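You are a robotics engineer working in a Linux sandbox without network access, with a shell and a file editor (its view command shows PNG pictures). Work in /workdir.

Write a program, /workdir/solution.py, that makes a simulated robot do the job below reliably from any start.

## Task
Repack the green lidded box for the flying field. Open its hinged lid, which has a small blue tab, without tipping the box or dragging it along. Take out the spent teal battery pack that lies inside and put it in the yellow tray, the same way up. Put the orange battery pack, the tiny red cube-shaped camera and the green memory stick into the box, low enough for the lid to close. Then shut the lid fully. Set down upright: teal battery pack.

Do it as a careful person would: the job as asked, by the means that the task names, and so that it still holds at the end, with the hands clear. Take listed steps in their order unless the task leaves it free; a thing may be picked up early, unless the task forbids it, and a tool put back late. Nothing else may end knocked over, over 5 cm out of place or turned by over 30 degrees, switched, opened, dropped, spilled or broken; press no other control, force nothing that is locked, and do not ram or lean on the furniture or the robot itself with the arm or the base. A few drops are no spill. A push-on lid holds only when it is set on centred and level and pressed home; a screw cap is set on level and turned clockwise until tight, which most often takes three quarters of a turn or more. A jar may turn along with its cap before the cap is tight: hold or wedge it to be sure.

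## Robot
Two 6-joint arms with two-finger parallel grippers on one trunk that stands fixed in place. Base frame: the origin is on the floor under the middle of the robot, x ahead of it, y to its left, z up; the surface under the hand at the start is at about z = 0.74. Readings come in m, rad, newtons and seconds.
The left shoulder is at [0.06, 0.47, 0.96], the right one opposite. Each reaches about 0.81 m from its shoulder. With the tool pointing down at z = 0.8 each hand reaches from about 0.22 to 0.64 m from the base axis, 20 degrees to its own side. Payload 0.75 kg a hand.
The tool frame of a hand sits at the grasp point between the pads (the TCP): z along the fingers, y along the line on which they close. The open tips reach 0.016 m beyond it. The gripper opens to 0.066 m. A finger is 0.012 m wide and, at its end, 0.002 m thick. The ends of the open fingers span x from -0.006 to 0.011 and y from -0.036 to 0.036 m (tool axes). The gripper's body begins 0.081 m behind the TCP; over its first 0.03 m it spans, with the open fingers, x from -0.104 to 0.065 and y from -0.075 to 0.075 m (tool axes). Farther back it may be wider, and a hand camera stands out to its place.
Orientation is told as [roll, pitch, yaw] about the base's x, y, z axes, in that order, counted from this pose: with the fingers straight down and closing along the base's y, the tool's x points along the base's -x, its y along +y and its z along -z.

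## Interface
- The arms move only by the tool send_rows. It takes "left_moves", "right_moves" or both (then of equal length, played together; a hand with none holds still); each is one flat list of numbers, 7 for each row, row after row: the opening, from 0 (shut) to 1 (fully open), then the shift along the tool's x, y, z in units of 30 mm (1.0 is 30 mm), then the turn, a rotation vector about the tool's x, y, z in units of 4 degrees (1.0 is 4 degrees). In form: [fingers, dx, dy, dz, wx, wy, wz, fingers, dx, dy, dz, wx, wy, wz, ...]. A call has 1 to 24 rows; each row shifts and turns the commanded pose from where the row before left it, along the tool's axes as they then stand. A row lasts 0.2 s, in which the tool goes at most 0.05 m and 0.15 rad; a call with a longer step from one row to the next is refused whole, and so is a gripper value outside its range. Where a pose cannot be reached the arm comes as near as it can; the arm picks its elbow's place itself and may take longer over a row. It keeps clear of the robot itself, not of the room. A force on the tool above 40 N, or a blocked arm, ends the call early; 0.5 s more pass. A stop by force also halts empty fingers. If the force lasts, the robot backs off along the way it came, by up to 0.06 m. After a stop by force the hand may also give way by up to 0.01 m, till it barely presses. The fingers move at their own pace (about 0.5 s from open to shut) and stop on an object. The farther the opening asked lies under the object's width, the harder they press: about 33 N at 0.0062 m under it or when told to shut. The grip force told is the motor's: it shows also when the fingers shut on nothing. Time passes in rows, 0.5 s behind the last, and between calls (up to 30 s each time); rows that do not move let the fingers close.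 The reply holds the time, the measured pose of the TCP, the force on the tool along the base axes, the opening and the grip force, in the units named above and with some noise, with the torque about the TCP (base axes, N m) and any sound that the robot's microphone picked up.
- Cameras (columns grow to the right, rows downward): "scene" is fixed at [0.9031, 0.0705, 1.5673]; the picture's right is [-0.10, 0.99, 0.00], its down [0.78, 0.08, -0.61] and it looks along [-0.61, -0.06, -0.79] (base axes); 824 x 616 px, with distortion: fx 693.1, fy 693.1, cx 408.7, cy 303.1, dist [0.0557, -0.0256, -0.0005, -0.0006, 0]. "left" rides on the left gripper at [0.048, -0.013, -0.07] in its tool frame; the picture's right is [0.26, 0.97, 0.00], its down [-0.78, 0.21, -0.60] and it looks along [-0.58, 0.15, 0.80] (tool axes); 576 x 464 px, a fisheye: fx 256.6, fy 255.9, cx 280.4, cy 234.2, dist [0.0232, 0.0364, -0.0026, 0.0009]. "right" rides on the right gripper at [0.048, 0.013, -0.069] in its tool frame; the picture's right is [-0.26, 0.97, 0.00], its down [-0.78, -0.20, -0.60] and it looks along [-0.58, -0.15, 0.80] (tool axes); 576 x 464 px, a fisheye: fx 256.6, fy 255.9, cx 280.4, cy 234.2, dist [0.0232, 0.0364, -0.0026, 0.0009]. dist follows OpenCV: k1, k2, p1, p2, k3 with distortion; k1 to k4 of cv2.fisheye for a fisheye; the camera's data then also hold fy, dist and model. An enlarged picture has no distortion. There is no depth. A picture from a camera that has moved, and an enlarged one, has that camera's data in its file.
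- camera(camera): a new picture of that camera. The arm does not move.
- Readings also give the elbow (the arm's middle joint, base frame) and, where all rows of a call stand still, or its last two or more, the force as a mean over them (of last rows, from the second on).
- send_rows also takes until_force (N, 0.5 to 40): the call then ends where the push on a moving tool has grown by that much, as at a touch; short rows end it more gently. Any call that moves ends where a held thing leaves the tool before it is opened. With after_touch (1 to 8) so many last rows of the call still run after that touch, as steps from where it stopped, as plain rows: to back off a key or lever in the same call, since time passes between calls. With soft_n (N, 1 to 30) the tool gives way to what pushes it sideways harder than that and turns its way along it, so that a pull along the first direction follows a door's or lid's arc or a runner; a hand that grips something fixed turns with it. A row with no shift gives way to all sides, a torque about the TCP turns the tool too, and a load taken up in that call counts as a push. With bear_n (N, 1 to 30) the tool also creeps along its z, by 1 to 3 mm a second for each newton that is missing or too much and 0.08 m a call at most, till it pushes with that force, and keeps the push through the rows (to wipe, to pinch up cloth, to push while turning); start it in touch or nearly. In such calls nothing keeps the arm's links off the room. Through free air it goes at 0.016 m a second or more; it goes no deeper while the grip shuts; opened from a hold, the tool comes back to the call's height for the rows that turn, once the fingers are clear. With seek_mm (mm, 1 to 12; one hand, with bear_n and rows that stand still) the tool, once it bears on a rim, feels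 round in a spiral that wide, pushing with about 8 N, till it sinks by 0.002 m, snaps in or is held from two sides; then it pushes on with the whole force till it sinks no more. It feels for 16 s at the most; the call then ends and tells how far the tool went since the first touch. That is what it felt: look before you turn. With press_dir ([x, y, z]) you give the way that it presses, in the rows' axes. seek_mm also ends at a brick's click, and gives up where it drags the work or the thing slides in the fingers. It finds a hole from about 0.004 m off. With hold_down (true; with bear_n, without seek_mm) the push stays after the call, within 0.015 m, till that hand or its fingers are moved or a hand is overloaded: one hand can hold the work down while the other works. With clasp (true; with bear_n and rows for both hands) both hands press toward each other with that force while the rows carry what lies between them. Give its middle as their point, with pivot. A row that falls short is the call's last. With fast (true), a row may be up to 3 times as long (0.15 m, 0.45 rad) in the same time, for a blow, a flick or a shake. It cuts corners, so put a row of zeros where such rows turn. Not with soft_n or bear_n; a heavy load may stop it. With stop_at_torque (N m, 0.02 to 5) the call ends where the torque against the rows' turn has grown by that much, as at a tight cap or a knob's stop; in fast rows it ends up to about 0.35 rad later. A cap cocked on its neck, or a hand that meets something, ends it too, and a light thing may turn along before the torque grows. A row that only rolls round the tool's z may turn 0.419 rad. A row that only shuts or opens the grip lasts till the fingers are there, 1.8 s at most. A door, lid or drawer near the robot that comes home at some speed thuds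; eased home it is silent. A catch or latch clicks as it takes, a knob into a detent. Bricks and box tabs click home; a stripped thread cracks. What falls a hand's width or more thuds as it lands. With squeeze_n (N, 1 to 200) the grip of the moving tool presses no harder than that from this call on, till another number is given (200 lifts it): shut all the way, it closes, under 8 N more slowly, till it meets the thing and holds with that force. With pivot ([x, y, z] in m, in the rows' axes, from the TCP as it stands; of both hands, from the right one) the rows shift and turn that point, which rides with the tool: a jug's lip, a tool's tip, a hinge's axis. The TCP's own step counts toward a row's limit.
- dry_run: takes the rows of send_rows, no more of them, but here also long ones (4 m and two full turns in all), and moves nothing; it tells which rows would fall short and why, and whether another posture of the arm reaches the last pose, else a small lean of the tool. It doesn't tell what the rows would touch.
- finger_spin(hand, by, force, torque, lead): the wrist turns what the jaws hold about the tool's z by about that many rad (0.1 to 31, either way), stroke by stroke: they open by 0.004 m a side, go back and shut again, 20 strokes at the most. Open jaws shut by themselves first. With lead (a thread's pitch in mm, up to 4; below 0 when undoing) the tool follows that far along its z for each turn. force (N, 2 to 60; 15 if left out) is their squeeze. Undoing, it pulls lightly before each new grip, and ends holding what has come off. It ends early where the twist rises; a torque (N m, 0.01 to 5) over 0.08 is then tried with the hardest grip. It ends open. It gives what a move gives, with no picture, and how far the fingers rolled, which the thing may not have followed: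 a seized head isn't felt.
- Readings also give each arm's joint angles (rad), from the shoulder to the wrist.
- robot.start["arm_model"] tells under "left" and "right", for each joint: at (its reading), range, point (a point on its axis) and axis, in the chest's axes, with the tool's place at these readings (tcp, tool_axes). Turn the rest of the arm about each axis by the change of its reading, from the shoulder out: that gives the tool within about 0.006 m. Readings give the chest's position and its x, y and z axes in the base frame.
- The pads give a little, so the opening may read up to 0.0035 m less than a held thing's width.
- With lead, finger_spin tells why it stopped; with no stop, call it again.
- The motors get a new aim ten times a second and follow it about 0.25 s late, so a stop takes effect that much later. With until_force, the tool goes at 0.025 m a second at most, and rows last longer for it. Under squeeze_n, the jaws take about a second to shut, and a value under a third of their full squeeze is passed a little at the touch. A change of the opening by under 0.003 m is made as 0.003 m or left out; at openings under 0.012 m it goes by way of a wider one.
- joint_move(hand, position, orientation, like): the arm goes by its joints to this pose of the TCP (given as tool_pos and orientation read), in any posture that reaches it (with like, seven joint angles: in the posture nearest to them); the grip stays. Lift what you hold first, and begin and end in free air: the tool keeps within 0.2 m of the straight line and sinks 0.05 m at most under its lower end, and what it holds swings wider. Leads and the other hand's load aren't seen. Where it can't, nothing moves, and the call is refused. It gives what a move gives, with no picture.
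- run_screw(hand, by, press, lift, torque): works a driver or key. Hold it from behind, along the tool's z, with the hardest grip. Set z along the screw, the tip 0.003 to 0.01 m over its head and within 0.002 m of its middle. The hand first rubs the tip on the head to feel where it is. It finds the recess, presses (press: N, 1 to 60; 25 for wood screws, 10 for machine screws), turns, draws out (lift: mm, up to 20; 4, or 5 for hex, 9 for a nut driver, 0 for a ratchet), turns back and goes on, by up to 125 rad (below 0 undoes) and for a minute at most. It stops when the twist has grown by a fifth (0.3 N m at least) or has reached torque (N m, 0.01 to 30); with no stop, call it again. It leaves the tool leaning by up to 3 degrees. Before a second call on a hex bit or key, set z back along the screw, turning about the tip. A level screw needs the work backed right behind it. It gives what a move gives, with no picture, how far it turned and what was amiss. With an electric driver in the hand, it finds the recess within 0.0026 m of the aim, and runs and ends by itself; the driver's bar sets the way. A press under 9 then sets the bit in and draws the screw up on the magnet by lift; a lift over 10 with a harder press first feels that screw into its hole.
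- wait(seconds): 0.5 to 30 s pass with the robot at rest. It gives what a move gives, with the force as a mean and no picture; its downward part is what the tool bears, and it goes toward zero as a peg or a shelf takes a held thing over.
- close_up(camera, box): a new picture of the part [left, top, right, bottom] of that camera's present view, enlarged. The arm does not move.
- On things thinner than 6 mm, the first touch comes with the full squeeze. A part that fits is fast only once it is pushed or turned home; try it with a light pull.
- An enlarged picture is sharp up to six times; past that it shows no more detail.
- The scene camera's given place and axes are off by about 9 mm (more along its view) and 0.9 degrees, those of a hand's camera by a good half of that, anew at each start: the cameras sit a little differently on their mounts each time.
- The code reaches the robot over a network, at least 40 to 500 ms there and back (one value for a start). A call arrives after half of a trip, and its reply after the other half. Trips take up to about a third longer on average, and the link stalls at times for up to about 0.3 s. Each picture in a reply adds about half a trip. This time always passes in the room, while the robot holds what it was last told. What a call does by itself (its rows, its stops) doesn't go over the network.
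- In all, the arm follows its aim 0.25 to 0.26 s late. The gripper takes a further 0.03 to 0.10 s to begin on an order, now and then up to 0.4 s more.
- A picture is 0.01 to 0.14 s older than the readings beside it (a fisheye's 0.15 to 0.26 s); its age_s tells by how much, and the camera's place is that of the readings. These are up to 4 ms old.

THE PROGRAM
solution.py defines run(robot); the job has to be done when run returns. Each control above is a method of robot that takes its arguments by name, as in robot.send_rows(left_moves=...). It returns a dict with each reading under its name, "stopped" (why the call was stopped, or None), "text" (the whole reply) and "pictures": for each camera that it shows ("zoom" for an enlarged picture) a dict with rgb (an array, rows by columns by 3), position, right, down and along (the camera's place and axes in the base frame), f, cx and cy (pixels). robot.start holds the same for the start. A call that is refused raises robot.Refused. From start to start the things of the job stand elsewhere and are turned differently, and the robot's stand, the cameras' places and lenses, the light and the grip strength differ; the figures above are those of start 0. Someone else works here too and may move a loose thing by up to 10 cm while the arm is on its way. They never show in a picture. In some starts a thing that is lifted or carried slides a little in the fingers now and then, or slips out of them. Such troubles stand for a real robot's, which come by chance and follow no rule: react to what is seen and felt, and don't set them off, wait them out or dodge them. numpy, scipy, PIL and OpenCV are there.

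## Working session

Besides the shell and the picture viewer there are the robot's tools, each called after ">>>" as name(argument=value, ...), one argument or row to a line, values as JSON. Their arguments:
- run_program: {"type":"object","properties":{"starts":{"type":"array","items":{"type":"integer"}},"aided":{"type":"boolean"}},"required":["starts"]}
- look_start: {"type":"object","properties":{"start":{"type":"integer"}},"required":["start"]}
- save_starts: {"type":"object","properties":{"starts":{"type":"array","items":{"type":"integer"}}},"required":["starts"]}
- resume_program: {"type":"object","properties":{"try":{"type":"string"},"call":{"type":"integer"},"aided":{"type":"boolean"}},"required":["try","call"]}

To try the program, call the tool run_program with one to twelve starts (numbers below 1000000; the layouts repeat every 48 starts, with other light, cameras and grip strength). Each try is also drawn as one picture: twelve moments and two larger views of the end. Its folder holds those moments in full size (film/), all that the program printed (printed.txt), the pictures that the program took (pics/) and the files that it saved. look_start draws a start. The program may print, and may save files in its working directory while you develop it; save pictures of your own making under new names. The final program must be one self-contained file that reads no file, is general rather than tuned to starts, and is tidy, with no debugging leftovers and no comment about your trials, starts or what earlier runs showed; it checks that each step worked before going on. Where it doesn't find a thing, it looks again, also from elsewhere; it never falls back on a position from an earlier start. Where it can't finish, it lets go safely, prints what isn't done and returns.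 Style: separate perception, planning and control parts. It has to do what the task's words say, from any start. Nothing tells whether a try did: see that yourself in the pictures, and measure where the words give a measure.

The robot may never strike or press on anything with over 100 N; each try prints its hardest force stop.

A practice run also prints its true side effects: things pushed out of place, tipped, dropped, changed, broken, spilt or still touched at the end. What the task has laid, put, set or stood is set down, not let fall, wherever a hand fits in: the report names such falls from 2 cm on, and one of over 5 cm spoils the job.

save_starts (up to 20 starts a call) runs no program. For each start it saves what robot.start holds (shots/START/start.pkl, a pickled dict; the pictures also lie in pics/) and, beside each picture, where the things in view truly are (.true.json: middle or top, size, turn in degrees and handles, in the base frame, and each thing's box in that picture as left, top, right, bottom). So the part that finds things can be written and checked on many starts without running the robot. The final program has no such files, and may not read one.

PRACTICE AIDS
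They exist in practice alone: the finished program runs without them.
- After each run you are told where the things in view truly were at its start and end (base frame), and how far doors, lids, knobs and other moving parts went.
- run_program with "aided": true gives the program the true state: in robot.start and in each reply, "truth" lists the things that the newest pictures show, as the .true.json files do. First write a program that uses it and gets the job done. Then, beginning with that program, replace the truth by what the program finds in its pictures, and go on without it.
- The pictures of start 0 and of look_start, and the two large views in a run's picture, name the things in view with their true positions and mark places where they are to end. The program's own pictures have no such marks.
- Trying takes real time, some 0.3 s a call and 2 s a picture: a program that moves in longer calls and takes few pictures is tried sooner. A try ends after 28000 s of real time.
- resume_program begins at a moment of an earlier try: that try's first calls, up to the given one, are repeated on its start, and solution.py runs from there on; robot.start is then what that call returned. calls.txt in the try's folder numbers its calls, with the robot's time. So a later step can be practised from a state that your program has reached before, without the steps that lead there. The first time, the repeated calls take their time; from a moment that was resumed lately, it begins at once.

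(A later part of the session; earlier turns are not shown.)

```bash
cd /workdir && sed -n 1,420p src/b_perception.py
```

```text
# ----------------------------------------------------------------------------
# Perception
# ----------------------------------------------------------------------------

TABLE_Z = 0.74
BOX_HALF = np.array([0.12, 0.08])
BOX_HEIGHT, BOX_FLOOR, TRAY_FLOOR = 0.07, 0.004, 0.002
HINGE = np.array([0.0, 0.081, 0.071])
TAB = np.array([0.0, -0.086, 0.073])


class Part:
    """A convex piece of a thing. One with a `facing` is a face that shows only from that side."""

    def __init__(self, corners, hinged=False, facing=None):
        self.corners, self.hinged, self.facing = corners, hinged, facing
        self.low, self.high = corners.min(0), corners.max(0)

    def outline(self, eye):
        """The corners on the outline as seen from `eye`, in turn, or None."""
        toward = np.clip(eye, self.low, self.high) - eye
        if not toward.any() or (self.facing is not None and unit(toward) @ self.facing > -0.05):
            return None
        flat = (self.corners - eye) @ frame(toward, np.roll(toward, 1) + [0.3, -0.2, 0.1])
        order = cv2.convexHull((flat[:, :2] / flat[:, 2:]).astype(np.float32), returnPoints=False)
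        return self.corners[order[:, 0]] if len(order) > 2 else None


class Shape:
    """The coloured part of a thing, with its origin under its middle; `size` is that of the whole thing."""

    def __init__(self, colour, size, parts, symmetry=np.pi, mark=None, capped=False, slack=0.0008):
        self.colour, self.size, self.parts = colour, np.array(size), parts
        self.symmetry, self.mark, self.capped, self.slack = symmetry, mark, capped, slack
        self.convex = not any(part.hinged for part in parts)


def pack_shape(colour, height):
    x, y = 0.0315, 0.017
    faces = [Part(block([-x, -y, height], [x, y, height]), facing=Z)]
    faces += [Part(block([-x, s * y, 0.001], [x, s * y, height]), facing=s * Y) for s in (-1, 1)]
    return Shape(colour, (0.074, 0.035, height), faces, capped=True)


def finger_parts(width, whole=False):
    """The ends of both fingers, or the whole fingers, in the tool frame."""
    sections = [(0.016, -0.0011, 0.0089, -0.0009, 0.0004), (-0.024, -0.0147, 0.0177, 0.0024, 0.0161)]
    sections += [(-0.062, -0.03, 0.024, 0.002, 0.03)] * whole
    corners = np.vstack([block([x0, y0 + width / 2, z], [x1, y1 + width / 2, z]) for z, x0, x1, y0, y1 in sections])
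    return [Part(corners * [1, s, 1]) for s in (-1, 1)]


def in_hand(parts):
    return Placed(Shape("dark", (0, 0, 0), parts), np.zeros(4), 0.0)


SHAPES = {
    "box": Shape("green", (0.24, 0.16, 0.074), [
        Part(np.vstack([rounded(0.1186, 0.0786, 0.0104, 0.0), rounded(0.12, 0.08, 0.0104, BOX_HEIGHT)])),
        Part(block([-0.12, -0.161, 0.0], [0.12, 0.0, 0.0025]), hinged=True)],
        mark=("teal", block(TAB - [0.008, 0.001, 0], TAB + [0.008, 0.001, 0.002])), slack=0.0002),
    "tray": Shape("yellow", (0.12, 0.10, 0.02), [
        Part(np.vstack([rounded(0.058, 0.048, 0.008, 0.0), rounded(0.06, 0.05, 0.008, 0.02)]))]),
    "orange pack": pack_shape("orange", 0.038),
    "teal pack": pack_shape("teal", 0.044),
    "stick": Shape("green", (0.061, 0.017, 0.008), [
        Part(np.vstack([rounded(0.0185, 0.0085, 0.002, z) for z in (0.001, 0.007)]))]),
    "camera": Shape("red", (0.041, 0.019, 0.019), [
        Part(np.vstack([rounded(0.0095, 0.0095, 0.002, z) for z in (0.001, 0.018)]))],
        symmetry=np.pi / 2, mark=("dark", block([0.014, -0.003, 0.01], [0.017, 0.003, 0.014]))),
}


class Placed:
    """A shape at a pose: x, y, yaw and the angle of the lid, if it has one."""

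    def __init__(self, shape, pose, floor=TABLE_Z):
        self.shape, self.pose, self.floor = shape, np.array(pose, float), floor
        self.origin, self.axes = np.array([pose[0], pose[1], floor]), rot_z(pose[2])
        self.hinge, self.lid_axes = self.origin + self.axes @ HINGE, self.axes @ rot_x(-pose[3])

    def point(self, local):
        return self.origin + np.asarray(local, float) @ self.axes.T

    def lid_point(self, local):
        """Where the point that has these box coordinates when the lid is shut is now."""
        return self.hinge + (np.asarray(local, float) - HINGE) @ self.lid_axes.T

    def local(self, points):
        return (points - self.origin) @ self.axes

    def covers(self, point):
        return bool(np.all(abs(self.local(point)[:2]) < self.shape.size[:2] / 2))

    def outlines(self, eye):
        for part in self.shape.parts:
            origin, axes = (self.hinge, self.lid_axes) if part.hinged else (self.origin, self.axes)
            corners = part.outline((eye - origin) @ axes)
            if corners is not None:
                yield origin + corners @ axes.T, part.hinged

    def misses(self, eye, rays):
        """For each ray: its angle outside the outline, how far off the outline is there, and the angle's
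        derivatives by a shift and a turn of the camera and by the pose."""
        miss, hinged = np.full(len(rays), 1.0), np.zeros(len(rays))
        normal, start, edge = np.tile(np.eye(3)[:, None], (1, len(rays), 1))
        for corners, on_lid in self.outlines(eye):
            starts, edges = corners - eye, np.roll(corners, -1, 0) - corners
            normals = unit(np.cross(edges, starts))
            angles = rays @ normals.T
            nearer = angles.max(1) < miss
            k = angles.argmax(1)[nearer]
            miss[nearer], hinged[nearer] = angles.max(1)[nearer], on_lid
            normal[nearer], start[nearer], edge[nearer] = normals[k], starts[k], edges[k]
        across = np.cross(rays, edge)
        depth = (np.cross(start, edge) * across).sum(1) / ((across ** 2).sum(1) + 1e-15)
        depth = np.clip(depth, *np.sort([np.linalg.norm(p, axis=1) for p in (start, start + edge)], 0) * [[0.4], [1]])
        spot, pull = eye + rays * depth[:, None], normal / depth[:, None]
        by_yaw = np.cross(pull, spot - self.origin)[:, 2]
        by_lid = np.cross(spot - self.hinge, pull) @ self.axes[:, 0] * hinged
        return miss, depth, np.column_stack([pull, np.cross(rays, normal), -pull[:, :2], by_yaw, by_lid])


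class Picture:
    """A white-balanced picture with its colour masks and its camera's place and lens."""

    HUES = {"red": (-22, 8, 0.36), "orange": (8, 30, 0.36), "yellow": (36, 66, 0.4),
            "green": (92, 162, 0.24), "teal": (172, 215, 0.2)}

    def __init__(self, data):
        u, _, vt = np.linalg.svd(np.column_stack([data["right"], data["down"], data["along"]]))
        self.eye, self.axes = np.array(data["position"], float), u @ vt
        self.focal, self.centre = np.array([data["f"], data["fy"]]), np.array([data["cx"], data["cy"]])
        self.matrix = np.array([[data["f"], 0, data["cx"]], [0, data["fy"], data["cy"]], [0, 0, 1]])
        self.dist, self.fisheye = np.array(data["dist"], float), data["model"] == "fisheye"
        rgb = cv2.GaussianBlur(data["rgb"].astype(np.float32), (0, 0), 0.8)
        top = rgb.max(2)
        grey = top - rgb.min(2) < 0.25 * top
        self.rgb = rgb / np.median(rgb[grey & (top >= np.percentile(top[grey], 80))], 0)
        hue, saturation, self.value = cv2.split(cv2.cvtColor(self.rgb, cv2.COLOR_RGB2HSV))
        chroma = saturation * self.value
        self.masks = {name: ((hue - low) % 360 < high - low) & (chroma > np.clip(least * self.value, 0.05, least / 2))
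                      for name, (low, high, least) in self.HUES.items()}
        self.masks["dark"] = (chroma < 0.06) & (self.value < 0.33)
        pale = (saturation < 0.24) & (chroma < 0.1) & (self.value > 0.33)
        _, labels, stats, _ = cv2.connectedComponentsWithStats(pale.astype(np.uint8))
        self.masks["table"] = pale & (stats[labels, cv2.CC_STAT_AREA] > 2500)
        rows, columns = np.indices(top.shape)
        self.usable = np.pad(np.ones(np.subtract(top.shape, 12), bool), 6)
        if self.fisheye:
            self.usable &= np.hypot(columns - self.centre[0], rows - self.centre[1]) < 1.06 * self.focal[0]

    def in_frame(self, origin, axes):
        """The same picture with its camera's place given in another frame."""
        other = copy.copy(self)
        other.eye, other.axes = (self.eye - origin) @ axes, axes.T @ self.axes
        return other

    def fisheye_radius(self, angle):
        return angle * np.polyval([*self.dist[::-1], 1.0], angle ** 2)

    def rays(self, pixels):
        pixels = np.asarray(pixels, float).reshape(-1, 2)
        if not self.fisheye:
            flat = cv2.undistortPoints(pixels[:, None], self.matrix, self.dist)[:, 0]
            return unit(np.c_[flat, np.ones(len(flat))]) @ self.axes.T
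        flat, table = (pixels - self.centre) / self.focal, np.linspace(0, 1.5, 150)
        angle = np.interp(np.linalg.norm(flat, axis=1), self.fisheye_radius(table), table)
        return np.c_[unit(flat) * np.sin(angle)[:, None], np.cos(angle)] @ self.axes.T

    def pixels(self, points):
        local = (np.reshape(points, (-1, 3)) - self.eye) @ self.axes
        angle = np.arctan2(np.hypot(local[:, 0], local[:, 1]), local[:, 2])
        if self.fisheye:
            return unit(local[:, :2]) * self.fisheye_radius(np.minimum(angle, 1.8))[:, None] * self.focal + self.centre
        radius = np.tan(np.minimum(angle, 0.9))
        radius *= np.polyval([*self.dist[[4, 1, 0]], 1.0], radius ** 2)
        return unit(local[:, :2]) * radius[:, None] * self.focal + self.centre

    def on_level(self, pixels, z):
        rays = self.rays(pixels)
        return self.eye + rays * ((z - self.eye[2]) / np.minimum(rays[:, 2:], -1e-3))

    def sample(self, image, pixels):
        """The image's values at these pixels; zero outside the picture."""
        column, row = np.moveaxis(np.clip(np.rint(pixels).astype(int), 0, np.array(image.shape[::-1]) - 1), -1, 0)
        return image[row, column] * self.usable[row, column]

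    def shows(self, mask, points):
        """The share of these points that fall on the mask."""
        return self.sample(self.masks[mask], self.pixels(points)).mean()

    def silhouette(self, placed, grown=0):
        image = np.zeros(self.value.shape, np.uint8)
        for corners, _ in placed.outlines(self.eye):
            rim = np.linspace(corners, np.roll(corners, -1, 0), 8, endpoint=False, axis=1)
            cv2.fillPoly(image, [np.rint(self.pixels(rim) * 8).astype(np.int32)], 1, shift=3)
        return cv2.dilate(image, disc(grown)) > 0

    def patches(self, mask, shape):
        """The patches of a mask that are on the table and about large enough to be this shape, with their middles."""
        gap = 2 + int(shape.capped * 0.005 * self.focal[0] / max(self.eye[2] - TABLE_Z, 0.1))
        closed = cv2.morphologyEx((mask & self.usable).astype(np.uint8), cv2.MORPH_CLOSE, disc(gap))
        _, labels, stats, middles = cv2.connectedComponentsWithStats(closed)
        chosen = []
        for label in 1 + np.argsort(-stats[1:, cv2.CC_STAT_AREA])[:6]:
            spot = self.on_level(middles[label], TABLE_Z + shape.size[2])[0]
            area = stats[label, cv2.CC_STAT_AREA] * (np.linalg.norm(spot - self.eye) / self.focal[0]) ** 2
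            if 0.04 < area / shape.size[:2].prod() < 5 and Clutter.spans(spot):
                chosen.append(label)
        if chosen and not shape.convex:
            return [(np.isin(labels, chosen), np.average(middles[chosen], 0, stats[chosen, cv2.CC_STAT_AREA]))]
        return [(labels == label, middles[label]) for label in chosen]

    def rim(self, mask, backdrop, convex=False):
        """Points on the mask's border, to a part of a pixel, where one of the backdrops lies beyond it."""
        contours = cv2.findContours(mask.astype(np.uint8), cv2.RETR_EXTERNAL, cv2.CHAIN_APPROX_NONE)[0]
        points = np.vstack(contours)[:, 0]
        points = points[::len(points) // 500 + 1]
        if convex:
            depth = cv2.distanceTransform(hull(mask).astype(np.uint8), cv2.DIST_L2, 3)
            points = points[depth[points[:, 1], points[:, 0]] < 2.1 + 0.06 * depth.max()]
        slopes = np.gradient(cv2.GaussianBlur(mask.astype(np.float32), (0, 0), 2.0))
        outward = -unit(np.column_stack([slope[points[:, 1], points[:, 0]] for slope in slopes[::-1]]))
        steps = np.arange(-2.5, 3.1, 0.5)
        across = (points[:, None] + outward[:, None] * steps[:, None]).astype(np.float32)
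        profile = cv2.remap(self.rgb, across[..., 0], across[..., 1], cv2.INTER_LINEAR)
        inner, change = profile[:, :1], profile[:, -1:] - profile[:, :1]
        passed = np.clip(((profile - inner) * change).sum(2) / ((change ** 2).sum(2) + 1e-9), 0, 1)
        border = points + outward * (steps[-1] + 0.25 - 0.5 * passed.sum(1))[:, None]
        beyond = np.any([self.masks[name] for name in backdrop], 0)
        return border[self.sample(beyond, across[:, -1]) & self.sample(beyond, points + 4.5 * outward)]


def disc(radius):
    return cv2.getStructuringElement(cv2.MORPH_ELLIPSE, (2 * radius + 1,) * 2)


def hull(mask):
    image = np.zeros(mask.shape, np.uint8)
    return cv2.fillConvexPoly(image, cv2.convexHull(cv2.findNonZero(mask.astype(np.uint8))), 1) > 0


class Fit:
    """A shape's pose and the camera's error (shift, turn), fitted together to the rays along the shape's outline."""

    def __init__(self, placed, eye, rays, pixel, camera_spread, pose_spread):
        prior = np.zeros((10, 10))
        prior[:6, :6], prior[6:, 6:] = np.linalg.inv(camera_spread), np.diag(np.power(pose_spread, -2.0))
        start, change = placed.pose, np.zeros(10)
        for reach in (30, 20, 12, 8, 5, 3, 2, 2, 1.5, 1.5, 1.5):
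            miss, depth, slopes = placed.misses(eye + change[:3], rays @ turn(change[3:6]).T)
            noise = np.hypot(0.6 * pixel, 0.0004 / depth)
            weight = min(0.25, 24 / len(rays)) / noise ** 2 / (1 + (miss / (reach * noise)) ** 2) ** 2
            information = slopes.T @ (weight[:, None] * slopes) + prior
            change -= np.linalg.solve(information, slopes.T @ (weight * miss) + prior @ change)
            placed = Placed(placed.shape, start + change[6:], placed.floor)
        self.placed, self.camera, self.spread = placed, change[:6], np.linalg.inv(information)
        self.agreement = np.mean(abs(miss) < 2.5 * noise)
        self.strain = change[:6] @ prior[:6, :6] @ change[:6]


class World:
    """Kalman filter over the poses of the things and the errors of the cameras and arms."""

    SCENE, SHAKE = slice(0, 6), slice(6, 12)
    SCENE_SPREAD = np.r_[[0.008] * 3, [0.012] * 3]
    SHAKE_SPREAD = np.r_[[0.0007] * 3, [0.0025] * 3]

    def __init__(self, models):
        spreads = [self.SCENE_SPREAD, self.SHAKE_SPREAD] + [model.SPREAD for model in models]
        spreads += [np.ones(4)] * (len(SHAPES) + 1)
        ends = np.cumsum([len(spread) for spread in spreads])
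        slots = [slice(begin, end) for begin, end in zip(ends[1:], ends[2:])]
        self.slots = dict(zip([*models, *SHAPES, "sighting"], slots))
        self.mean, self.spread = np.zeros(ends[-1]), np.diag(np.concatenate(spreads) ** 2)
        for model in models:
            model.errors = self.mean[self.slots[model]]
        self.floors = {}
        self.clutter = Clutter()

    def __contains__(self, name):
        return name in self.floors

    def __getitem__(self, name):
        return Placed(SHAPES[name], self.mean[self.slots[name]], self.floors[name])

    def forget(self, name):
        self.floors.pop(name, None)

    def reset(self, slot, mean, spread):
        self.spread[slot], self.spread[:, slot] = 0.0, 0.0
        self.mean[slot], self.spread[slot, slot] = mean, np.diag(np.square(spread))

    def expect(self, name, pose, floor):
        """The robot has just put a thing about here."""
        self.floors[name] = floor
        self.reset(self.slots[name], pose, [0.005, 0.005, 0.1, 1e-3])

    def disturb(self, name, lid=None):
        """The robot has touched a thing, and may have left its lid at about this angle."""
        slot = self.slots[name]
        self.spread[slot, slot] += np.diag(np.square([0.004, 0.004, 0.03, 0.0]))
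        if lid is not None:
            self.reset(slice(slot.stop - 1, slot.stop), lid, [0.2])

    def floor_under(self, picture, pixel, height):
        """Where a thing of this height that shows at this pixel stands, and what it stands in."""
        spot = picture.on_level(pixel, TABLE_Z + 0.8 * height)[0]
        if "box" in self and self["box"].pose[3] > 0.5 and self["box"].covers(spot):
            return spot, TABLE_Z + BOX_FLOOR, ["green"]
        if "tray" in self and self["tray"].covers(spot):
            return spot, TABLE_Z + TRAY_FLOOR, ["yellow"]
        return spot, TABLE_Z, []

    def observe(self, data, model=None, q=None, width=None, held=None):
        """Learn from a picture of the scene camera, or of the camera on this arm. Returns the Picture;
        its `found` names the things that it showed. `held` is the grasp of a thing in a hand."""
        picture = Picture(data)
        view = View(self, picture, model, q)
        if model:
            load = [Part(held.corners)] if held and held.model is model else []
            if not load:
                self.find_fingers(view, width)
            hand = in_hand(finger_parts(width, whole=True) + load)
            picture.usable &= ~picture.in_frame(*model.pose(q)).silhouette(hand, 4)
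        taken = np.zeros(picture.value.shape, bool)
        picture.found = []
        for name in SHAPES:
            if not (held and held.name == name) and self.find(name, view, ~taken):
                picture.found.append(name)
                self.turn_by_mark(name, picture)
            if name == "box" and name in self:
                tab = Shape("teal", (0, 0, 0), [Part(block(TAB - HINGE - 0.018, TAB - HINGE + 0.018), hinged=True)])
                taken = picture.masks["green"] & picture.silhouette(self[name], 3)
                taken |= picture.masks["teal"] & picture.silhouette(Placed(tab, self[name].pose))
        if not held:
            self.clutter.add(picture, [self[name] for name in self.floors])
        return picture

    def find_fingers(self, view, width):
        """The fingertips in the picture show how the camera sits on the hand."""
        picture, slot = view.picture.in_frame(*view.model.pose(view.q)), self.slots[view.model]
        rays, eye = picture.rays(picture.rim(picture.value < 0.42, ["table", "green", "yellow"])), picture.eye
        fingers = in_hand(finger_parts(width))
        mount = np.eye(len(self.mean))[slot][ArmModel.CAMERA]
        spread = mount @ self.spread @ mount.T
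        tips = unit([[0.004, s * width / 2, 0.016] for s in (-1, 1)] - eye)
        near = (rays @ tips.T).max(1) > np.cos(0.17)
        near &= abs(fingers.misses(eye, rays)[0]) < 0.02 + 25 * np.sqrt(np.diag(spread)[:3].min())
        if near.sum() > 50:
            fit = Fit(fingers, eye, rays[near], 1 / picture.focal[0], spread, [1e-4, 1e-4, 1e-3, 1e-3])
            if fit.agreement > 0.8 and fit.strain < 25:
                self.absorb(fit, mount, spread)
                view.update()

    def find(self, name, view, free):
        """Look for a thing among the patches of its colour, and take in the best sighting."""
        shape, picture = SHAPES[name], view.picture
        sightings = []
        for patch, middle in picture.patches(picture.masks[shape.colour] & free, shape):
            spot, floor, holder = self.floor_under(picture, middle, shape.size[2])
            if name in ("box", "tray"):
                floor, holder = TABLE_Z, []
            rim = picture.rim(patch, ["table"] + ["dark"] * shape.capped + holder, shape.convex)
            if len(rim) < 12 or shape.colour in holder:
                continue
            for guess, pose_spread, familiar in self.guesses(name, spot, floor):
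                fit = Fit(guess, picture.eye, picture.rays(rim), 1 / picture.focal[0], view.spread, pose_spread)
                score, filled = view.score(fit, hull(patch) if shape.convex else patch)
                if score > 0:
                    sightings.append((score + 0.1 * familiar, filled, fit))
                if score > 0.85:
                    break
        for score, filled, fit in sorted(sightings, key=lambda sighting: -sighting[0])[:3]:
            if self.take_in(name, fit, view, convincing=score > 0.7 and filled > 0.55):
                return True
        return False

    def turn_by_mark(self, name, picture):
        """Of the poses that give the same outline, take the one in which the thing's mark lies right."""
        shape, placed = SHAPES[name], self[name]
        if shape.mark and placed.pose[3] < 0.2:
            colour, points = shape.mark
            turns = np.arange(0, 2 * np.pi, shape.symmetry)
            shares = [picture.shows(colour, placed.point(points @ rot_z(angle).T)) for angle in turns]
            if max(shares) > sorted(shares)[-2] + 0.3:
                self.mean[self.slots[name]][2] += turns[np.argmax(shares)]

    def guesses(self, name, spot, floor):
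        """Poses to start a fit from: the last known one, then turned ones at the spot where the colour shows."""
        shape, yaw, lid, lid_spread = SHAPES[name], 0.0, 0.0, 1e-3
        if name in self:
            x, y, yaw, lid = self[name].pose
            lid_spread = np.sqrt(np.diag(self.spread)[self.slots[name]][3])
            if np.hypot(x - spot[0], y - spot[1]) < 0.06 + shape.size[0] / 2:
                for angle in [lid] + [0.1, 0.7, 1.3, 1.8] * int(lid_spread > 0.1):
                    yield Placed(shape, [x, y, yaw, angle], floor), [0.03, 0.03, 0.3, lid_spread], True
        for turned in np.arange(0, shape.symmetry, np.pi / 4):
            yield Placed(shape, [*spot[:2], yaw + turned, lid], floor), [0.03, 0.03, 0.5, lid_spread], False

    def absorb(self, fit, slopes, spread):
        """Hand what a fit found out about the camera on to all that the camera's place depends on."""
        gain = self.spread @ slopes.T @ np.linalg.inv(spread)
        self.mean += gain @ fit.camera
        self.spread -= gain @ (spread - fit.spread[:6, :6]) @ gain.T
        return gain

    def take_in(self, name, fit, view, convincing):
        """Merge a sighting with what was known of the thing. One that does not agree with it counts only
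        if it is convincing; then the thing has been moved."""
        new, old = self.slots["sighting"], self.slots[name]
        before = self.mean.copy(), self.spread.copy()
        gain = self.absorb(fit, view.slopes, view.spread)
        view.update(fit.camera)
        self.mean[new], self.spread[:, new] = fit.placed.pose, gain @ fit.spread[:6, 6:]
        self.spread[new] = self.spread[:, new].T
        self.spread[new, new] = fit.spread[6:, 6:]
```

```bash
cd /workdir && sed -n 420,560p src/b_perception.py && cat src/d_control.py
```

```text
        self.spread[new, new] = fit.spread[6:, 6:]
        accepted = name in self and self.merge(new, old, SHAPES[name]) or convincing
        if accepted:
            self.mean[old], self.spread[old] = self.mean[new], self.spread[new]
            self.spread[:, old] = self.spread[:, new]
            self.floors[name] = fit.placed.floor
        else:
            self.mean[:], self.spread = before
        view.update()
        return accepted

    def merge(self, new, old, shape):
        """Tell the filter that two poses are one, unless they lie too far apart for that."""
        slopes = np.eye(len(self.mean))[new][:3] - np.eye(len(self.mean))[old][:3]
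        gap = slopes @ self.mean
        gap[2] = wrap(gap[2], shape.symmetry)
        self.mean[new][2] = self.mean[old][2] + gap[2]
        slack = shape.slack * np.array([1, 1, 2 / shape.size[0]])
        gap_spread = slopes @ self.spread @ slopes.T + np.diag(slack ** 2)
        if gap @ np.linalg.solve(gap_spread, gap) > 20:
            return False
        gain = self.spread @ slopes.T @ np.linalg.inv(gap_spread)
        self.mean -= gain @ gap
        self.spread -= gain @ gap_spread @ gain.T
        return True


class View:
    """Keeps a picture's camera where the filter believes it to be, and tells how sure that is."""

    def __init__(self, world, picture, model, q):
        self.world, self.picture, self.model, self.q = world, picture, model, q
        self.told = picture.eye, picture.axes
        world.reset(world.SHAKE, 0.0, world.SHAKE_SPREAD * (1.0 if model else 0.2))
        self.update()

    def place(self):
        """The camera's position and axes by the filter's present mean."""
        (eye, axes), mean = self.told, self.world.mean
        if self.model:
            (told, told_tool), (position, tool) = self.model.kin.pose(self.q), self.model.pose(self.q)
            mount = self.model.errors[ArmModel.CAMERA]
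            eye = position + tool @ ((eye - told) @ told_tool + mount[:3])
            axes = tool @ turn(mount[3:]) @ told_tool.T @ axes
        error = mean[World.SHAKE] + (0.0 if self.model else mean[World.SCENE])
        return eye + error[:3], turn(error[3:]) @ axes

    def update(self, fitted=None):
        """Follow a change of the mean. What it lacks of a fitted correction is put down to this picture alone."""
        world, picture = self.world, self.picture
        if fitted is not None:
            eye, axes = self.place()
            world.mean[World.SHAKE] += np.r_[picture.eye + fitted[:3] - eye,
                                             turn_vector(turn(fitted[3:]) @ picture.axes @ axes.T)]
        picture.eye, picture.axes = self.place()
        self.slopes = np.zeros((6, len(world.mean)))
        self.slopes[:, World.SHAKE] = np.eye(6)
        for index in range(len(world.mean))[world.slots[self.model] if self.model else World.SCENE]:
            world.mean[index] += 1e-5
            eye, axes = self.place()
            world.mean[index] -= 1e-5
            self.slopes[:, index] = np.r_[eye - picture.eye, turn_vector(axes @ picture.axes.T)] / 1e-5
        self.spread = self.slopes @ world.spread @ self.slopes.T

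    def score(self, fit, patch):
        """How well a fit explains a patch of colour, from 0 (not at all) to 1, and how much of it the patch fills."""
        picture = self.picture
        place = picture.eye, picture.axes
        picture.eye, picture.axes = place[0] + fit.camera[:3], turn(fit.camera[3:]) @ place[1]
        inside, grown = picture.silhouette(fit.placed) & picture.usable, picture.silhouette(fit.placed, 2)
        picture.eye, picture.axes = place
        core = cv2.erode(inside.astype(np.uint8), disc(2)) > 0
        spilt = (patch & ~grown).sum() / patch.sum()
        filled = (inside & (cv2.dilate(patch.astype(np.uint8), disc(1)) > 0)).sum() / max(inside.sum(), 1)
        bare = (core & picture.masks["table"] & ~patch).sum() / max(core.sum(), 1)
        if fit.agreement < 0.6 or spilt > 0.25 or filled < 0.25 or bare > 0.3 or fit.strain > 30:
            return 0.0, filled
        return fit.agreement * (1 - spilt) * (1 - 0.5 * bare) * min(1.0, 0.6 + 0.6 * filled), filled


def envelope(placed):
    """A thing with a margin round it that takes in its marks and caps."""
    half = placed.shape.size / 2 + [0.004, 0.004, 0]
    parts = [Part(block(-half * [1, 1, 0], half * [1, 1, 2]))]
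    parts += [Part(block(part.low - [0.004, 0.014, 0.004], part.high + 0.005), hinged=True)
              for part in placed.shape.parts if part.hinged]
    return Placed(Shape(placed.shape.colour, placed.shape.size, parts), placed.pose, placed.floor)


class Clutter:
    """Map of how high anything that is no part of the job may stand on the table, and of where the table is bare."""

    LOW, HIGH, CELL = np.array([0.1, -0.55]), np.array([0.85, 0.55]), 0.005
    LEVELS = np.arange(0.0, 0.121, 0.01)

    def __init__(self):
        lines = [np.arange(low + self.CELL / 2, high, self.CELL) for low, high in zip(self.LOW, self.HIGH)]
        self.feet = np.stack(np.meshgrid(*lines, [TABLE_Z], indexing="ij"), -1)[:, :, 0]
        self.bounds = []
        self.heights = np.zeros(self.feet.shape[:2])
        self.bare, self.shaded = np.zeros((2, *self.heights.shape), bool)

    @classmethod
    def spans(cls, spot):
        return bool(np.all((spot[:2] > cls.LOW) & (spot[:2] < cls.HIGH)))

    def height_at(self, points):
        cells = np.clip((points[..., :2] - self.LOW) / self.CELL, 0, np.array(self.heights.shape) - 1).astype(int)
        return self.heights[cells[..., 0], cells[..., 1]]

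    def add(self, picture, known):
        """Whatever stands on a cell shows, from its foot to its top, within the sharp edges of the picture."""
        _, labels, stats, _ = cv2.connectedComponentsWithStats((picture.value < 0.37).astype(np.uint8))
        blind = (labels > 0) & (stats[labels, cv2.CC_STAT_AREA] > 6000)
        blind = (cv2.dilate((blind | ~picture.usable).astype(np.uint8), disc(5)) > 0)
        for placed in known:
            blind |= picture.silhouette(envelope(placed), 5)
        smooth = cv2.GaussianBlur(picture.value, (0, 0), 1.0)
        edges = (np.hypot(*np.gradient(smooth)) > 0.022 * (smooth + 0.3)) & ~blind
        edges = cv2.morphologyEx(edges.astype(np.uint8), cv2.MORPH_CLOSE, disc(2))
        stuff = np.zeros(edges.shape, np.uint8)
        for contour in cv2.findContours(edges, cv2.RETR_EXTERNAL, cv2.CHAIN_APPROX_SIMPLE)[0]:
            if cv2.contourArea(contour) > 25:
                cv2.fillConvexPoly(stuff, cv2.convexHull(contour), 1)
        pixels = picture.pixels(self.feet).reshape(*self.heights.shape, 2)
        shown, covered = picture.sample(~blind, pixels), picture.sample(stuff > 0, pixels)
        self.bare |= shown & ~covered & picture.sample(picture.masks["table"], pixels)
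        columns = self.feet[shown & covered][:, None] + self.LEVELS[:, None] * Z
        hidden = ~picture.sample(~blind & (stuff == 0), picture.pixels(columns)).reshape(-1, len(self.LEVELS))
        bound = np.where(shown, 0.0, np.inf)
        bound[shown & covered] = np.cumprod(hidden, 1).sum(1) * self.LEVELS[1]
        self.bounds.append(bound)
        for placed in known:
            reach = placed.shape.size[:2] / 2 + 0.5 * placed.shape.size[2]
            self.shaded |= np.all(abs(placed.local(self.feet)[..., :2]) < reach, -1)
        ranked = np.sort(self.bounds, 0)
        heights = np.take_along_axis(ranked, np.isfinite(ranked).sum(0)[None] // 2, 0)[0]
        self.heights = ndimage.maximum_filter(np.where(np.isfinite(heights) & ~self.shaded, heights, 0.0), 3)


# ----------------------------------------------------------------------------
# Control
# ----------------------------------------------------------------------------

ROW_SHIFT, ROW_TURN, MOST_ROWS = 0.03, rad(4), 24


class Arm:
    """One arm: where it is (q), where it is meant to be (goal), and what it is told in order to get there (aim)."""

    SAG = np.array([0, 3.18, 1.5, 19, 9, 0]) * 1e-3
    PLAY = np.array([2.5, 11, 7, 3, 3.4, 3.2]) * 1e-3
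    PLAY_BY_WEIGHT = np.array([0, 1.2, 0, 0, 0, 0]) * 1e-3
    STIFFNESS = np.array([172.0, 320.0, 370.0, 62.0, 130.0, 30.0])

    def __init__(self, model, start):
        self.model, self.kin, self.side = model, model.kin, model.side
        self.read(start)
        self.opening = self.width
        self.forget_command()

    def read(self, reply):
        self.q, self.width = self.model.joints(reply), reply[self.side + "_width"]

    def forget_command(self):
        """After a stop the robot takes the pose that it has reached as its command."""
        self.aim, self.goal = self.q.copy(), self.q.copy()
        self.way, self.trim, self.load, self.wanted_load = np.zeros((4, 6))

    def point(self, local=np.zeros(3), q=None):
        position, tool = self.model.pose(self.q if q is None else q)
        return position + tool @ local

    def lag(self, local=np.zeros(3)):
        """How far a point of the tool is from where it is meant to be."""
        return self.point(local) - self.point(local, self.goal)

    def shifted(self, shift, step=0.02):
        """A straight path from the goal on; it stands still if the arm cannot go that way."""
        path = self.model.line(self.goal, self.point(q=self.goal) + shift, step=step)
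        return self.goal[None] if path is None else path

    def push(self, force, local=np.zeros(3)):
        """From the next move on, let a point of the tool push with this force."""
        lever = self.model.pose(self.q)[1] @ local
        self.wanted_load = self.kin.jacobian(self.q).T @ np.r_[force, np.cross(lever, force)]

    def aim_for(self, q):
        """The command that brings the joints to q against sag and friction, there to push as wanted."""
        change = q - self.goal + (self.wanted_load - self.load) / self.STIFFNESS
        self.way = np.where(abs(change) > 3e-4, np.sign(change), self.way)
        self.goal, self.load = q, self.wanted_load
        weight = self.kin.weight(q)
        friction = self.way * (self.PLAY + self.PLAY_BY_WEIGHT * abs(weight))
        return q - self.SAG * weight + friction + self.load / self.STIFFNESS + self.trim

    def step_to(self, aim):
        """The shift and turn, in the tool's axes, from the present command to another."""
        (p0, p1), (r0, r1) = self.kin.pose(np.array([self.aim, aim]))
        return r0.T @ (p1 - p0), turn_vector(r0.T @ r1)

    def rows_needed(self, aim):
        shift, swing = self.step_to(aim)
        return int(max(np.linalg.norm(shift) / 0.045, np.linalg.norm(swing) / 0.135)) + 1

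    def row(self, aim):
        shift, swing = self.step_to(aim)
        self.aim = aim
        return [float(v) for v in (np.clip(self.opening / OPEN_WIDTH, 0, 1), *shift / ROW_SHIFT, *swing / ROW_TURN)]


class Rig:
    """Both arms and the link to the robot."""

    def __init__(self, robot, models):
        self.robot, self.text = robot, ""
        self.arms = {model: Arm(model, robot.start) for model in models}

    def take(self, reply):
        self.text = reply["text"]
        for arm in self.arms.values():
            arm.read(reply)
            if reply["stopped"]:
                arm.forget_command()
        return not reply["stopped"]

    def picture(self, camera):
        return self.robot.camera(camera=camera)["pictures"][camera]

    def move(self, paths):
        """Play {arm: joint path} together, a pose or less a row; False if the robot stopped early."""
        rows = {arm: [] for arm in paths}
        for index in range(max(len(path) for path in paths.values())):
            aims = {arm: arm.aim_for(path[min(index, len(path) - 1)]) for arm, path in paths.items()}
            count = max(arm.rows_needed(aim) for arm, aim in aims.items())
            for arm, aim in aims.items():
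                rows[arm] += [arm.row(between) for between in np.linspace(arm.aim, aim, count + 1)[1:]]
        for first in range(0, len(rows[arm]), MOST_ROWS):
            moves = {arm.side + "_moves": sum(own[first:first + MOST_ROWS], []) for arm, own in rows.items()}
            if not self.take(self.robot.send_rows(**moves)):
                return False
        return True

    def hold(self, arm, rows=1):
        return self.move({arm: [arm.goal] * rows})

    def set_opening(self, arm, opening):
        arm.opening = opening
        return self.hold(arm, 3)

    def align(self, arm):
        """Have the robot's command, which the rows only change, set to a known pose: the present one."""
        q = arm.q
        position, tool = arm.kin.pose(q)
        orientation = Rotation.from_matrix(tool @ DOWN).as_euler("xyz")
        reached = self.take(self.robot.joint_move(hand=arm.side, position=position.tolist(),
                                                  orientation=orientation.tolist(), like=arm.kin.to_reading(q)))
        arm.forget_command()
        arm.aim = q if reached else arm.q

    def settle(self, arm, tolerance=0.0012):
        """In free air, take out what the arm still lacks of its goal."""
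        for _ in range(3):
            if np.linalg.norm(arm.lag(TIP)) < tolerance:
                break
            lack = arm.goal - arm.q
            arm.trim = np.clip(arm.trim + 0.8 * lack * (np.sign(lack) == arm.way), -0.03, 0.03)
            goal, arm.goal = arm.goal, arm.goal - lack * (abs(lack) > 0.002)
            if not self.move({arm: [goal]}):
                return False
        return True
```

```bash
cd /workdir && cat src/e_task.py
```

```text
# ----------------------------------------------------------------------------
# The job
# ----------------------------------------------------------------------------

NEW_THINGS = ("orange pack", "camera", "stick")


class Setback(Exception):
    """A step did not work; it may be tried anew from the state in which things now are."""


class Worker:
    """Looking and getting about."""

    def __init__(self, robot):
        self.models = [ArmModel(robot.start, side) for side in ("left", "right")]
        self.rig, self.world = Rig(robot, self.models), World(self.models)
        self.arms, self.held = self.rig.arms, None
        self.world.observe(robot.start["pictures"]["scene"])
        for arm in self.arms.values():
            self.world.observe(robot.start["pictures"][arm.side], arm.model, arm.q, arm.width)
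        for arm in self.arms.values():
            self.rig.align(arm)

    def obstacles(self, parked=True):
        """What is in the way, with the other arm parked or where it is now."""
        things = {name: self.world[name] for name in self.world.floors}
        postures = {model: rest_joints(model) if parked else arm.q for model, arm in self.arms.items()}
        return Obstacles(things, self.world.clutter, postures)

    def look(self, arm=None):
        """Take in a picture of this arm's camera, or of the scene camera; returns the names of what it showed."""
        if arm is None:
            return self.world.observe(self.rig.picture("scene"), held=self.held).found
        self.rig.hold(arm)
        return self.world.observe(self.rig.picture(arm.side), arm.model, arm.q, arm.width, self.held).found

    def follow(self, arm, path):
        if not self.rig.move({arm: path}):
            raise Setback(f"the {arm.side} arm was stopped")

    def glide(self, arm, path, step):
        """Follow a path at about this step a row."""
        self.follow(arm, np.vstack([joint_line(a, b, step) for a, b in zip([arm.goal, *path], path)]))

    def travel(self, arm, q, opening=None):
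        """Go to q by a free way, with the fingers set to this opening on the way."""
        holding = self.held and self.held.model is arm.model
        opening = arm.opening if opening is None else opening
        balls = self.held.balls if holding else np.vstack([hand_balls(arm.opening), hand_balls(opening)])
        corners = route(self.obstacles(parked=False), arm.model, arm.goal, q, balls)
        if corners is None:
            raise Setback(f"no free way for the {arm.side} arm")
        arm.opening = opening
        legs = [joint_line(a, b, 0.02 if holding else 0.03) for a, b in zip([arm.goal, *corners], corners)]
        self.follow(arm, np.vstack([[*leg, leg[-1]] for leg in legs]))

    def park(self, arm):
        if np.any(abs(arm.goal - rest_joints(arm.model)) > 0.1):
            self.travel(arm, rest_joints(arm.model))

    def take_turn(self, model):
        """The arm of this model, once the other is out of its way."""
        for other, arm in self.arms.items():
            if other is not model:
                self.park(arm)
        return self.arms[model]

    def overview(self):
        """Look with the scene camera, with both arms out of its way."""
        for arm in self.arms.values():
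            self.park(arm)
        return self.look()

    def view(self, model, target, distance):
        """Look at a point from about this distance with this arm, if it can."""
        for q in viewpoints(self.obstacles(), model, target, distance, self.arms[model].goal)[:1]:
            arm = self.take_turn(model)
            self.travel(arm, q, OPEN_WIDTH)
            return self.look(arm)
        return []

    def find(self, name):
        """Unless a thing's place is known, look for it: from the scene camera, then all over the table."""
        if name in self.world or name in self.overview():
            return
        spots = [self.world[holder].origin for holder in ("box", "tray") if holder in self.world]
        spots += [np.array([x, y, TABLE_Z]) for y in (-0.2, 0.0, 0.2) for x in (0.28, 0.5)]
        for spot in spots:
            for model in sorted(self.models, key=lambda model: np.linalg.norm(spot - model.kin.shoulder)):
                if name in self.view(model, spot, 0.27):
                    return
        raise Setback(f"the {name} is nowhere to be seen")

    def survey(self):
        """Let each arm look at the box from two places, which also shows how far its readings are off."""
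        self.find("box")
        for model in self.models:
            for offset, distance in ((0.06, 0.34), (0.14, 0.24)):
                middle = self.world["box"].origin
                self.view(model, middle + offset * unit((model.kin.shoulder - middle) * [1, 1, 0]), distance)


class Lid:
    """Opening and shutting the box."""

    def __init__(self, worker):
        self.worker, self.rig, self.world = worker, worker.rig, worker.world
        self.squeeze = 25.0

    def angle(self):
        return self.world["box"].pose[3]

    def is_open(self):
        return self.angle() > LID_OPEN - rad(9)

    def is_shut(self):
        return self.angle() < LID_AJAR

    def open_further(self):
        if self.is_shut():
            self.undo_catch()
        elif self.angle() < rad(35):
            self.lift()
        else:
            self.push(LID_OPEN)

    def shut_further(self):
        self.push(LID_HALF_OPEN if self.angle() > LID_HALF_OPEN + rad(15) else 0.0)

    def place_braces(self):
        """Bring both hands close to their walls, looking on the way."""
        worker = self.worker
        *braces, cost = catch_braces(worker.obstacles(), worker.models)
        if not np.isfinite(cost):
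            raise Setback("no room for the hands at the catch")
        for brace in braces:
            arm = worker.arms[brace.model]
            worker.travel(arm, brace.approach(self.world["box"])[0], brace.opening)
            for stage in (1, 2):
                worker.look(arm)
                worker.glide(arm, [brace.approach(self.world["box"])[stage]], 0.012)
                self.rig.settle(arm)
        return braces

    def undo_catch(self):
        """With the box clamped between the hands, one fingertip bears down in the seam under the lid, and the
        hand rolls about it till the other fingertip has lifted the tab."""
        front, rear = self.place_braces()
        pry, stay = self.worker.arms[front.model], self.worker.arms[rear.model]
        box, squeeze, sink = self.world["box"], self.squeeze, 0.0

        def step(force, down, height, roll=0.0):
            """Returns the heights of the fingertip at the seam and of the one under the tab."""
            nonlocal sink
            sink += 0.6 * (box.local(stay.point(rear.tip))[2] - rear.point[2])
            pry.push(force * box.axes @ front.inward - down * Z, front.tip)
            stay.push(force * box.axes @ rear.inward, rear.tip)
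            done = self.rig.move({pry: [front.joints(box, 0.0, height - front.point[2], roll)],
                                  stay: [rear.joints(box, 0.0, -np.clip(sink, -0.01, 0.012))]})
            trace("catch", round(force), round(down), round(height * 1e3, 1), round(np.degrees(roll), 1), box.local(pry.point(front.tip)) * 1e3, box.local(pry.point(front.tip * [1, -1, 1])) * 1e3, box.local(stay.point(rear.tip)) * 1e3, round(sink * 1e3, 1))
            if not done:
                raise Setback("an arm was stopped at the catch")
            return [box.local(pry.point(front.tip * [1, side, 1]))[2] for side in (1, -1)]

        try:
            for force in (0, 8, 16):
                step(force, 0, front.point[2])
            for height in BOX_HEIGHT + np.arange(-0.003, 0.0101, 0.002):
                seam, _ = step(16, 0, height)
                if height - seam > 0.0045 and seam > BOX_HEIGHT - 0.004 or seam > BOX_HEIGHT + 0.002:
                    break
            step(18, 3, min(seam, BOX_HEIGHT + 0.001))
            seam, _ = step(squeeze, 6, min(seam, BOX_HEIGHT + 0.001))
            for roll in np.arange(rad(3), PRY_ROLL + rad(6), rad(1.5)):
                pivot, lifter = step(squeeze, 6, seam, roll)
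                if abs(pivot - seam) > 0.004 or lifter > pivot - 0.001:
                    break
            for share in (0.5, 0.0):
                step(share * squeeze, share * 6, seam, roll)
        finally:
            self.world.disturb("box", lid=LID_AJAR)
            for arm in (pry, stay):
                arm.push(np.zeros(3))
            self.rig.move({pry: pry.shifted(box.axes @ [0, -0.03, 0.006], 0.006), stay: [rear.joints(box, 0.004)]})
        self.worker.look(pry)
        self.worker.follow(pry, pry.shifted(box.axes @ [0, -0.04, 0.04]))
        self.worker.look(pry)

    def lift(self):
        """Raise the lid by its tab. The other hand may stay behind the box, as a stop."""
        stroke = lifting_stroke(self.worker.obstacles(parked=False), self.worker.models)
        self.lead(stroke, LID_HALF_OPEN)

    def push(self, target):
        stroke = pushing_stroke(self.worker.obstacles(), self.worker.models, target)
        if stroke.model:
            self.worker.take_turn(stroke.model)
        self.lead(stroke, target)

    def lead(self, stroke, target):
        worker = self.worker
        if stroke.path is None:
            raise Setback("no arm can get at the lid")
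        arm = worker.arms[stroke.model]
        trace("stroke", arm.side, round(stroke.cost, 1), round(np.degrees(target)))
        worker.travel(arm, stroke.path[0], 0.0)
        self.rig.settle(arm)
        try:
            worker.glide(arm, stroke.path[1:-1], 0.007)
            trace("led", arm.lag(TIP) * 1e3)
            if target == 0:
                self.press_home(arm)
            worker.glide(arm, stroke.path[-1:], 0.012)
        finally:
            self.world.disturb("box", lid=target)
        worker.look()
        if target == 0:
            self.inspect()

    def press_home(self, arm):
        """Press on the lid, harder and harder, till the catch clicks."""
        for force in (5, 10, 15, 20, 25, 30):
            if "click" in self.rig.text:
                break
            arm.push(-force * Z, TIP)
            done = self.rig.hold(arm)
            trace("press", force, self.world["box"].local(arm.point(TIP)) * 1e3)
            if not done:
                break
        arm.push(np.zeros(3))
        self.rig.hold(arm)

    def inspect(self):
        """Look at the seam of the lid from the front."""
        worker = self.worker
        front, _, _ = catch_braces(worker.obstacles(), worker.models)
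        arm = worker.take_turn(front.model)
        worker.travel(arm, front.approach(self.world["box"])[0], OPEN_WIDTH)
        worker.look(arm)


class Packer:
    """Moving the loose things."""

    def __init__(self, worker):
        self.worker, self.rig, self.world = worker, worker.rig, worker.world
        self.stage = None

    def is_home(self, name):
        floor = TRAY_FLOOR if name == "teal pack" else BOX_FLOOR
        return name in self.world and self.world[name].floor == TABLE_Z + floor

    def homes(self, name):
        """The spots at which a thing may end."""
        if name == "teal pack":
            return spots_in_tray(self.world["tray"])
        waiting = sum(other != name and not self.is_home(other) for other in NEW_THINGS)
        return spots_in_box(self.world["box"], name, waiting, [model.kin.shoulder for model in self.worker.models])

    def bring_nearer(self, name):
        """Move a thing to its place, or to a spot on the way there."""
        worker = self.worker
        if not worker.held:
            worker.find("tray" if name == "teal pack" else "box")
            worker.find(name)
            if self.is_home(name):
                return
            self.pick_up(best_transfer(worker.obstacles(), name, worker.models, lambda _: self.homes(name)))
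        self.set_down()

    def refit(self, grasp):
        """The same grasp on the thing as it is now known to lie."""
        for fresh in grasps(self.worker.obstacles(), grasp.name, grasp.model, like=grasp):
            if fresh.cost < grasp.cost + 6:
                return fresh
        raise Setback(f"the {grasp.name} does not lie as planned")

    def pick_up(self, transfer):
        worker, grasp = self.worker, transfer.grasp
        if grasp is None:
            raise Setback("no way to move it")
        name, arm = grasp.name, worker.take_turn(grasp.model)
        trace("pick", name, arm.side, grasp.choice, round(grasp.cost, 1), round(transfer.cost, 1), transfer.staged)
        worker.travel(arm, grasp.path[-1], grasp.opening)
        if name not in worker.look(arm):
            self.world.forget(name)
            raise Setback(f"the {name} is not where it was")
        grasp = self.refit(grasp)
        worker.travel(arm, grasp.path[-1])
        near = len(grasp.path) // 2
        worker.glide(arm, grasp.path[:near - 1:-1], 0.012)
        self.rig.settle(arm)
        worker.look(arm)
        grasp = self.refit(grasp)
        if np.linalg.norm(arm.point(TIP, grasp.path[near]) - arm.point(TIP)) > 0.015:
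            raise Setback(f"the {name} has been moved")
        worker.glide(arm, grasp.path[near::-1], 0.008)
        trace("down", arm.lag(TIP) * 1e3)
        if np.linalg.norm(arm.lag(TIP)) > 0.008:
            worker.glide(arm, grasp.path[1:], 0.012)
            raise Setback(f"the fingers met something beside the {name}")
        self.rig.set_opening(arm, max(grasp.width - 0.009, 0.0))
        trace("shut", arm.width * 1e3, arm.lag(TIP) * 1e3)
        self.world.forget(name)
        if not self.holds(arm, grasp):
            self.rig.set_opening(arm, grasp.opening)
            worker.glide(arm, grasp.path[1:], 0.012)
            raise Setback(f"the fingers missed the {name}")
        worker.held, self.stage = grasp, transfer.spots if transfer.staged else None
        worker.glide(arm, grasp.path[1:], 0.01)

    @staticmethod
    def holds(arm, grasp):
        return -0.005 < arm.width - grasp.width < 0.006

    def placing(self, grasp):
        """The path up from where the held thing is best set down, and the floor there."""
        obstacles = self.worker.obstacles()
        for spots in (self.stage or self.homes(grasp.name), spots_on_table(obstacles, grasp.name, grasp.model.kin.shoulder)):
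            for path, cost in placings(obstacles, grasp, spots):
                trace("placing", round(cost, 1), spots.floor)
                return path, spots.floor
        raise Setback(f"no place for the {grasp.name}")

    def set_down(self):
        worker, grasp = self.worker, self.worker.held
        arm = worker.arms[grasp.model]
        worker.travel(arm, self.placing(grasp)[0][-1])
        worker.look(arm)
        path, floor = self.placing(grasp)
        worker.travel(arm, path[-1])
        self.rig.settle(arm)
        worker.glide(arm, path[::-1], 0.008)
        for _ in range(8):
            trace("touch", arm.lag(TIP) * 1e3, round(arm.width * 1e3, 1))
            if arm.lag(TIP)[2] > 0.0045:
                break
            worker.follow(arm, arm.shifted(-0.003 * Z))
        if not self.holds(arm, grasp):
            raise Setback(f"the {grasp.name} has slipped out")
        worker.follow(arm, arm.shifted((arm.lag(TIP)[2] - 0.002) * Z))
        self.rig.set_opening(arm, release_width(grasp))
        worker.held = None
        self.world.expect(grasp.name, grasp.thing(arm.q, floor).pose, floor)
        worker.glide(arm, path[1:], 0.01)
        worker.look(arm)

    def clear_way_for_lid(self, name):
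        """Move a thing to a handy spot if the open lid would be in the way of taking it."""
        worker = self.worker
        if not worker.held:
            worker.find(name)
            transfer = early_transfer(worker.obstacles(), name, worker.models, lambda _: self.homes(name))
            if transfer.grasp is None:
                return True
            self.pick_up(transfer)
        self.set_down()
        return True

    def check_grip(self):
        """After a setback: is the thing still between the fingers?"""
        grasp = self.worker.held
        if grasp and not self.holds(self.worker.arms[grasp.model], grasp):
            self.worker.held = None


def persist(step, done, packer, tries=7):
    """Repeat a step till it reports or `done` shows that its goal is reached."""
    for _ in range(tries):
        if done():
            return True
        try:
            if step():
                return True
        except Setback as setback:
            print("Trying again:", setback)
            trace("SETBACK", setback)
            packer.check_grip()
    return done()


def run(robot):
    worker = Worker(robot)
    lid, packer = Lid(worker), Packer(worker)
    worker.survey()
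    for name in NEW_THINGS:
        persist(lambda: packer.clear_way_for_lid(name), lambda: False, packer)
    if not persist(lid.open_further, lid.is_open, packer):
        return print("NOT opened")
    for name in ("teal pack", *NEW_THINGS):
        if not persist(lambda: packer.bring_nearer(name), lambda: packer.is_home(name), packer):
            return print("NOT moved", name)
    if not persist(lid.shut_further, lid.is_shut, packer):
        return print("NOT shut")
    worker.overview()
    print("done")
```

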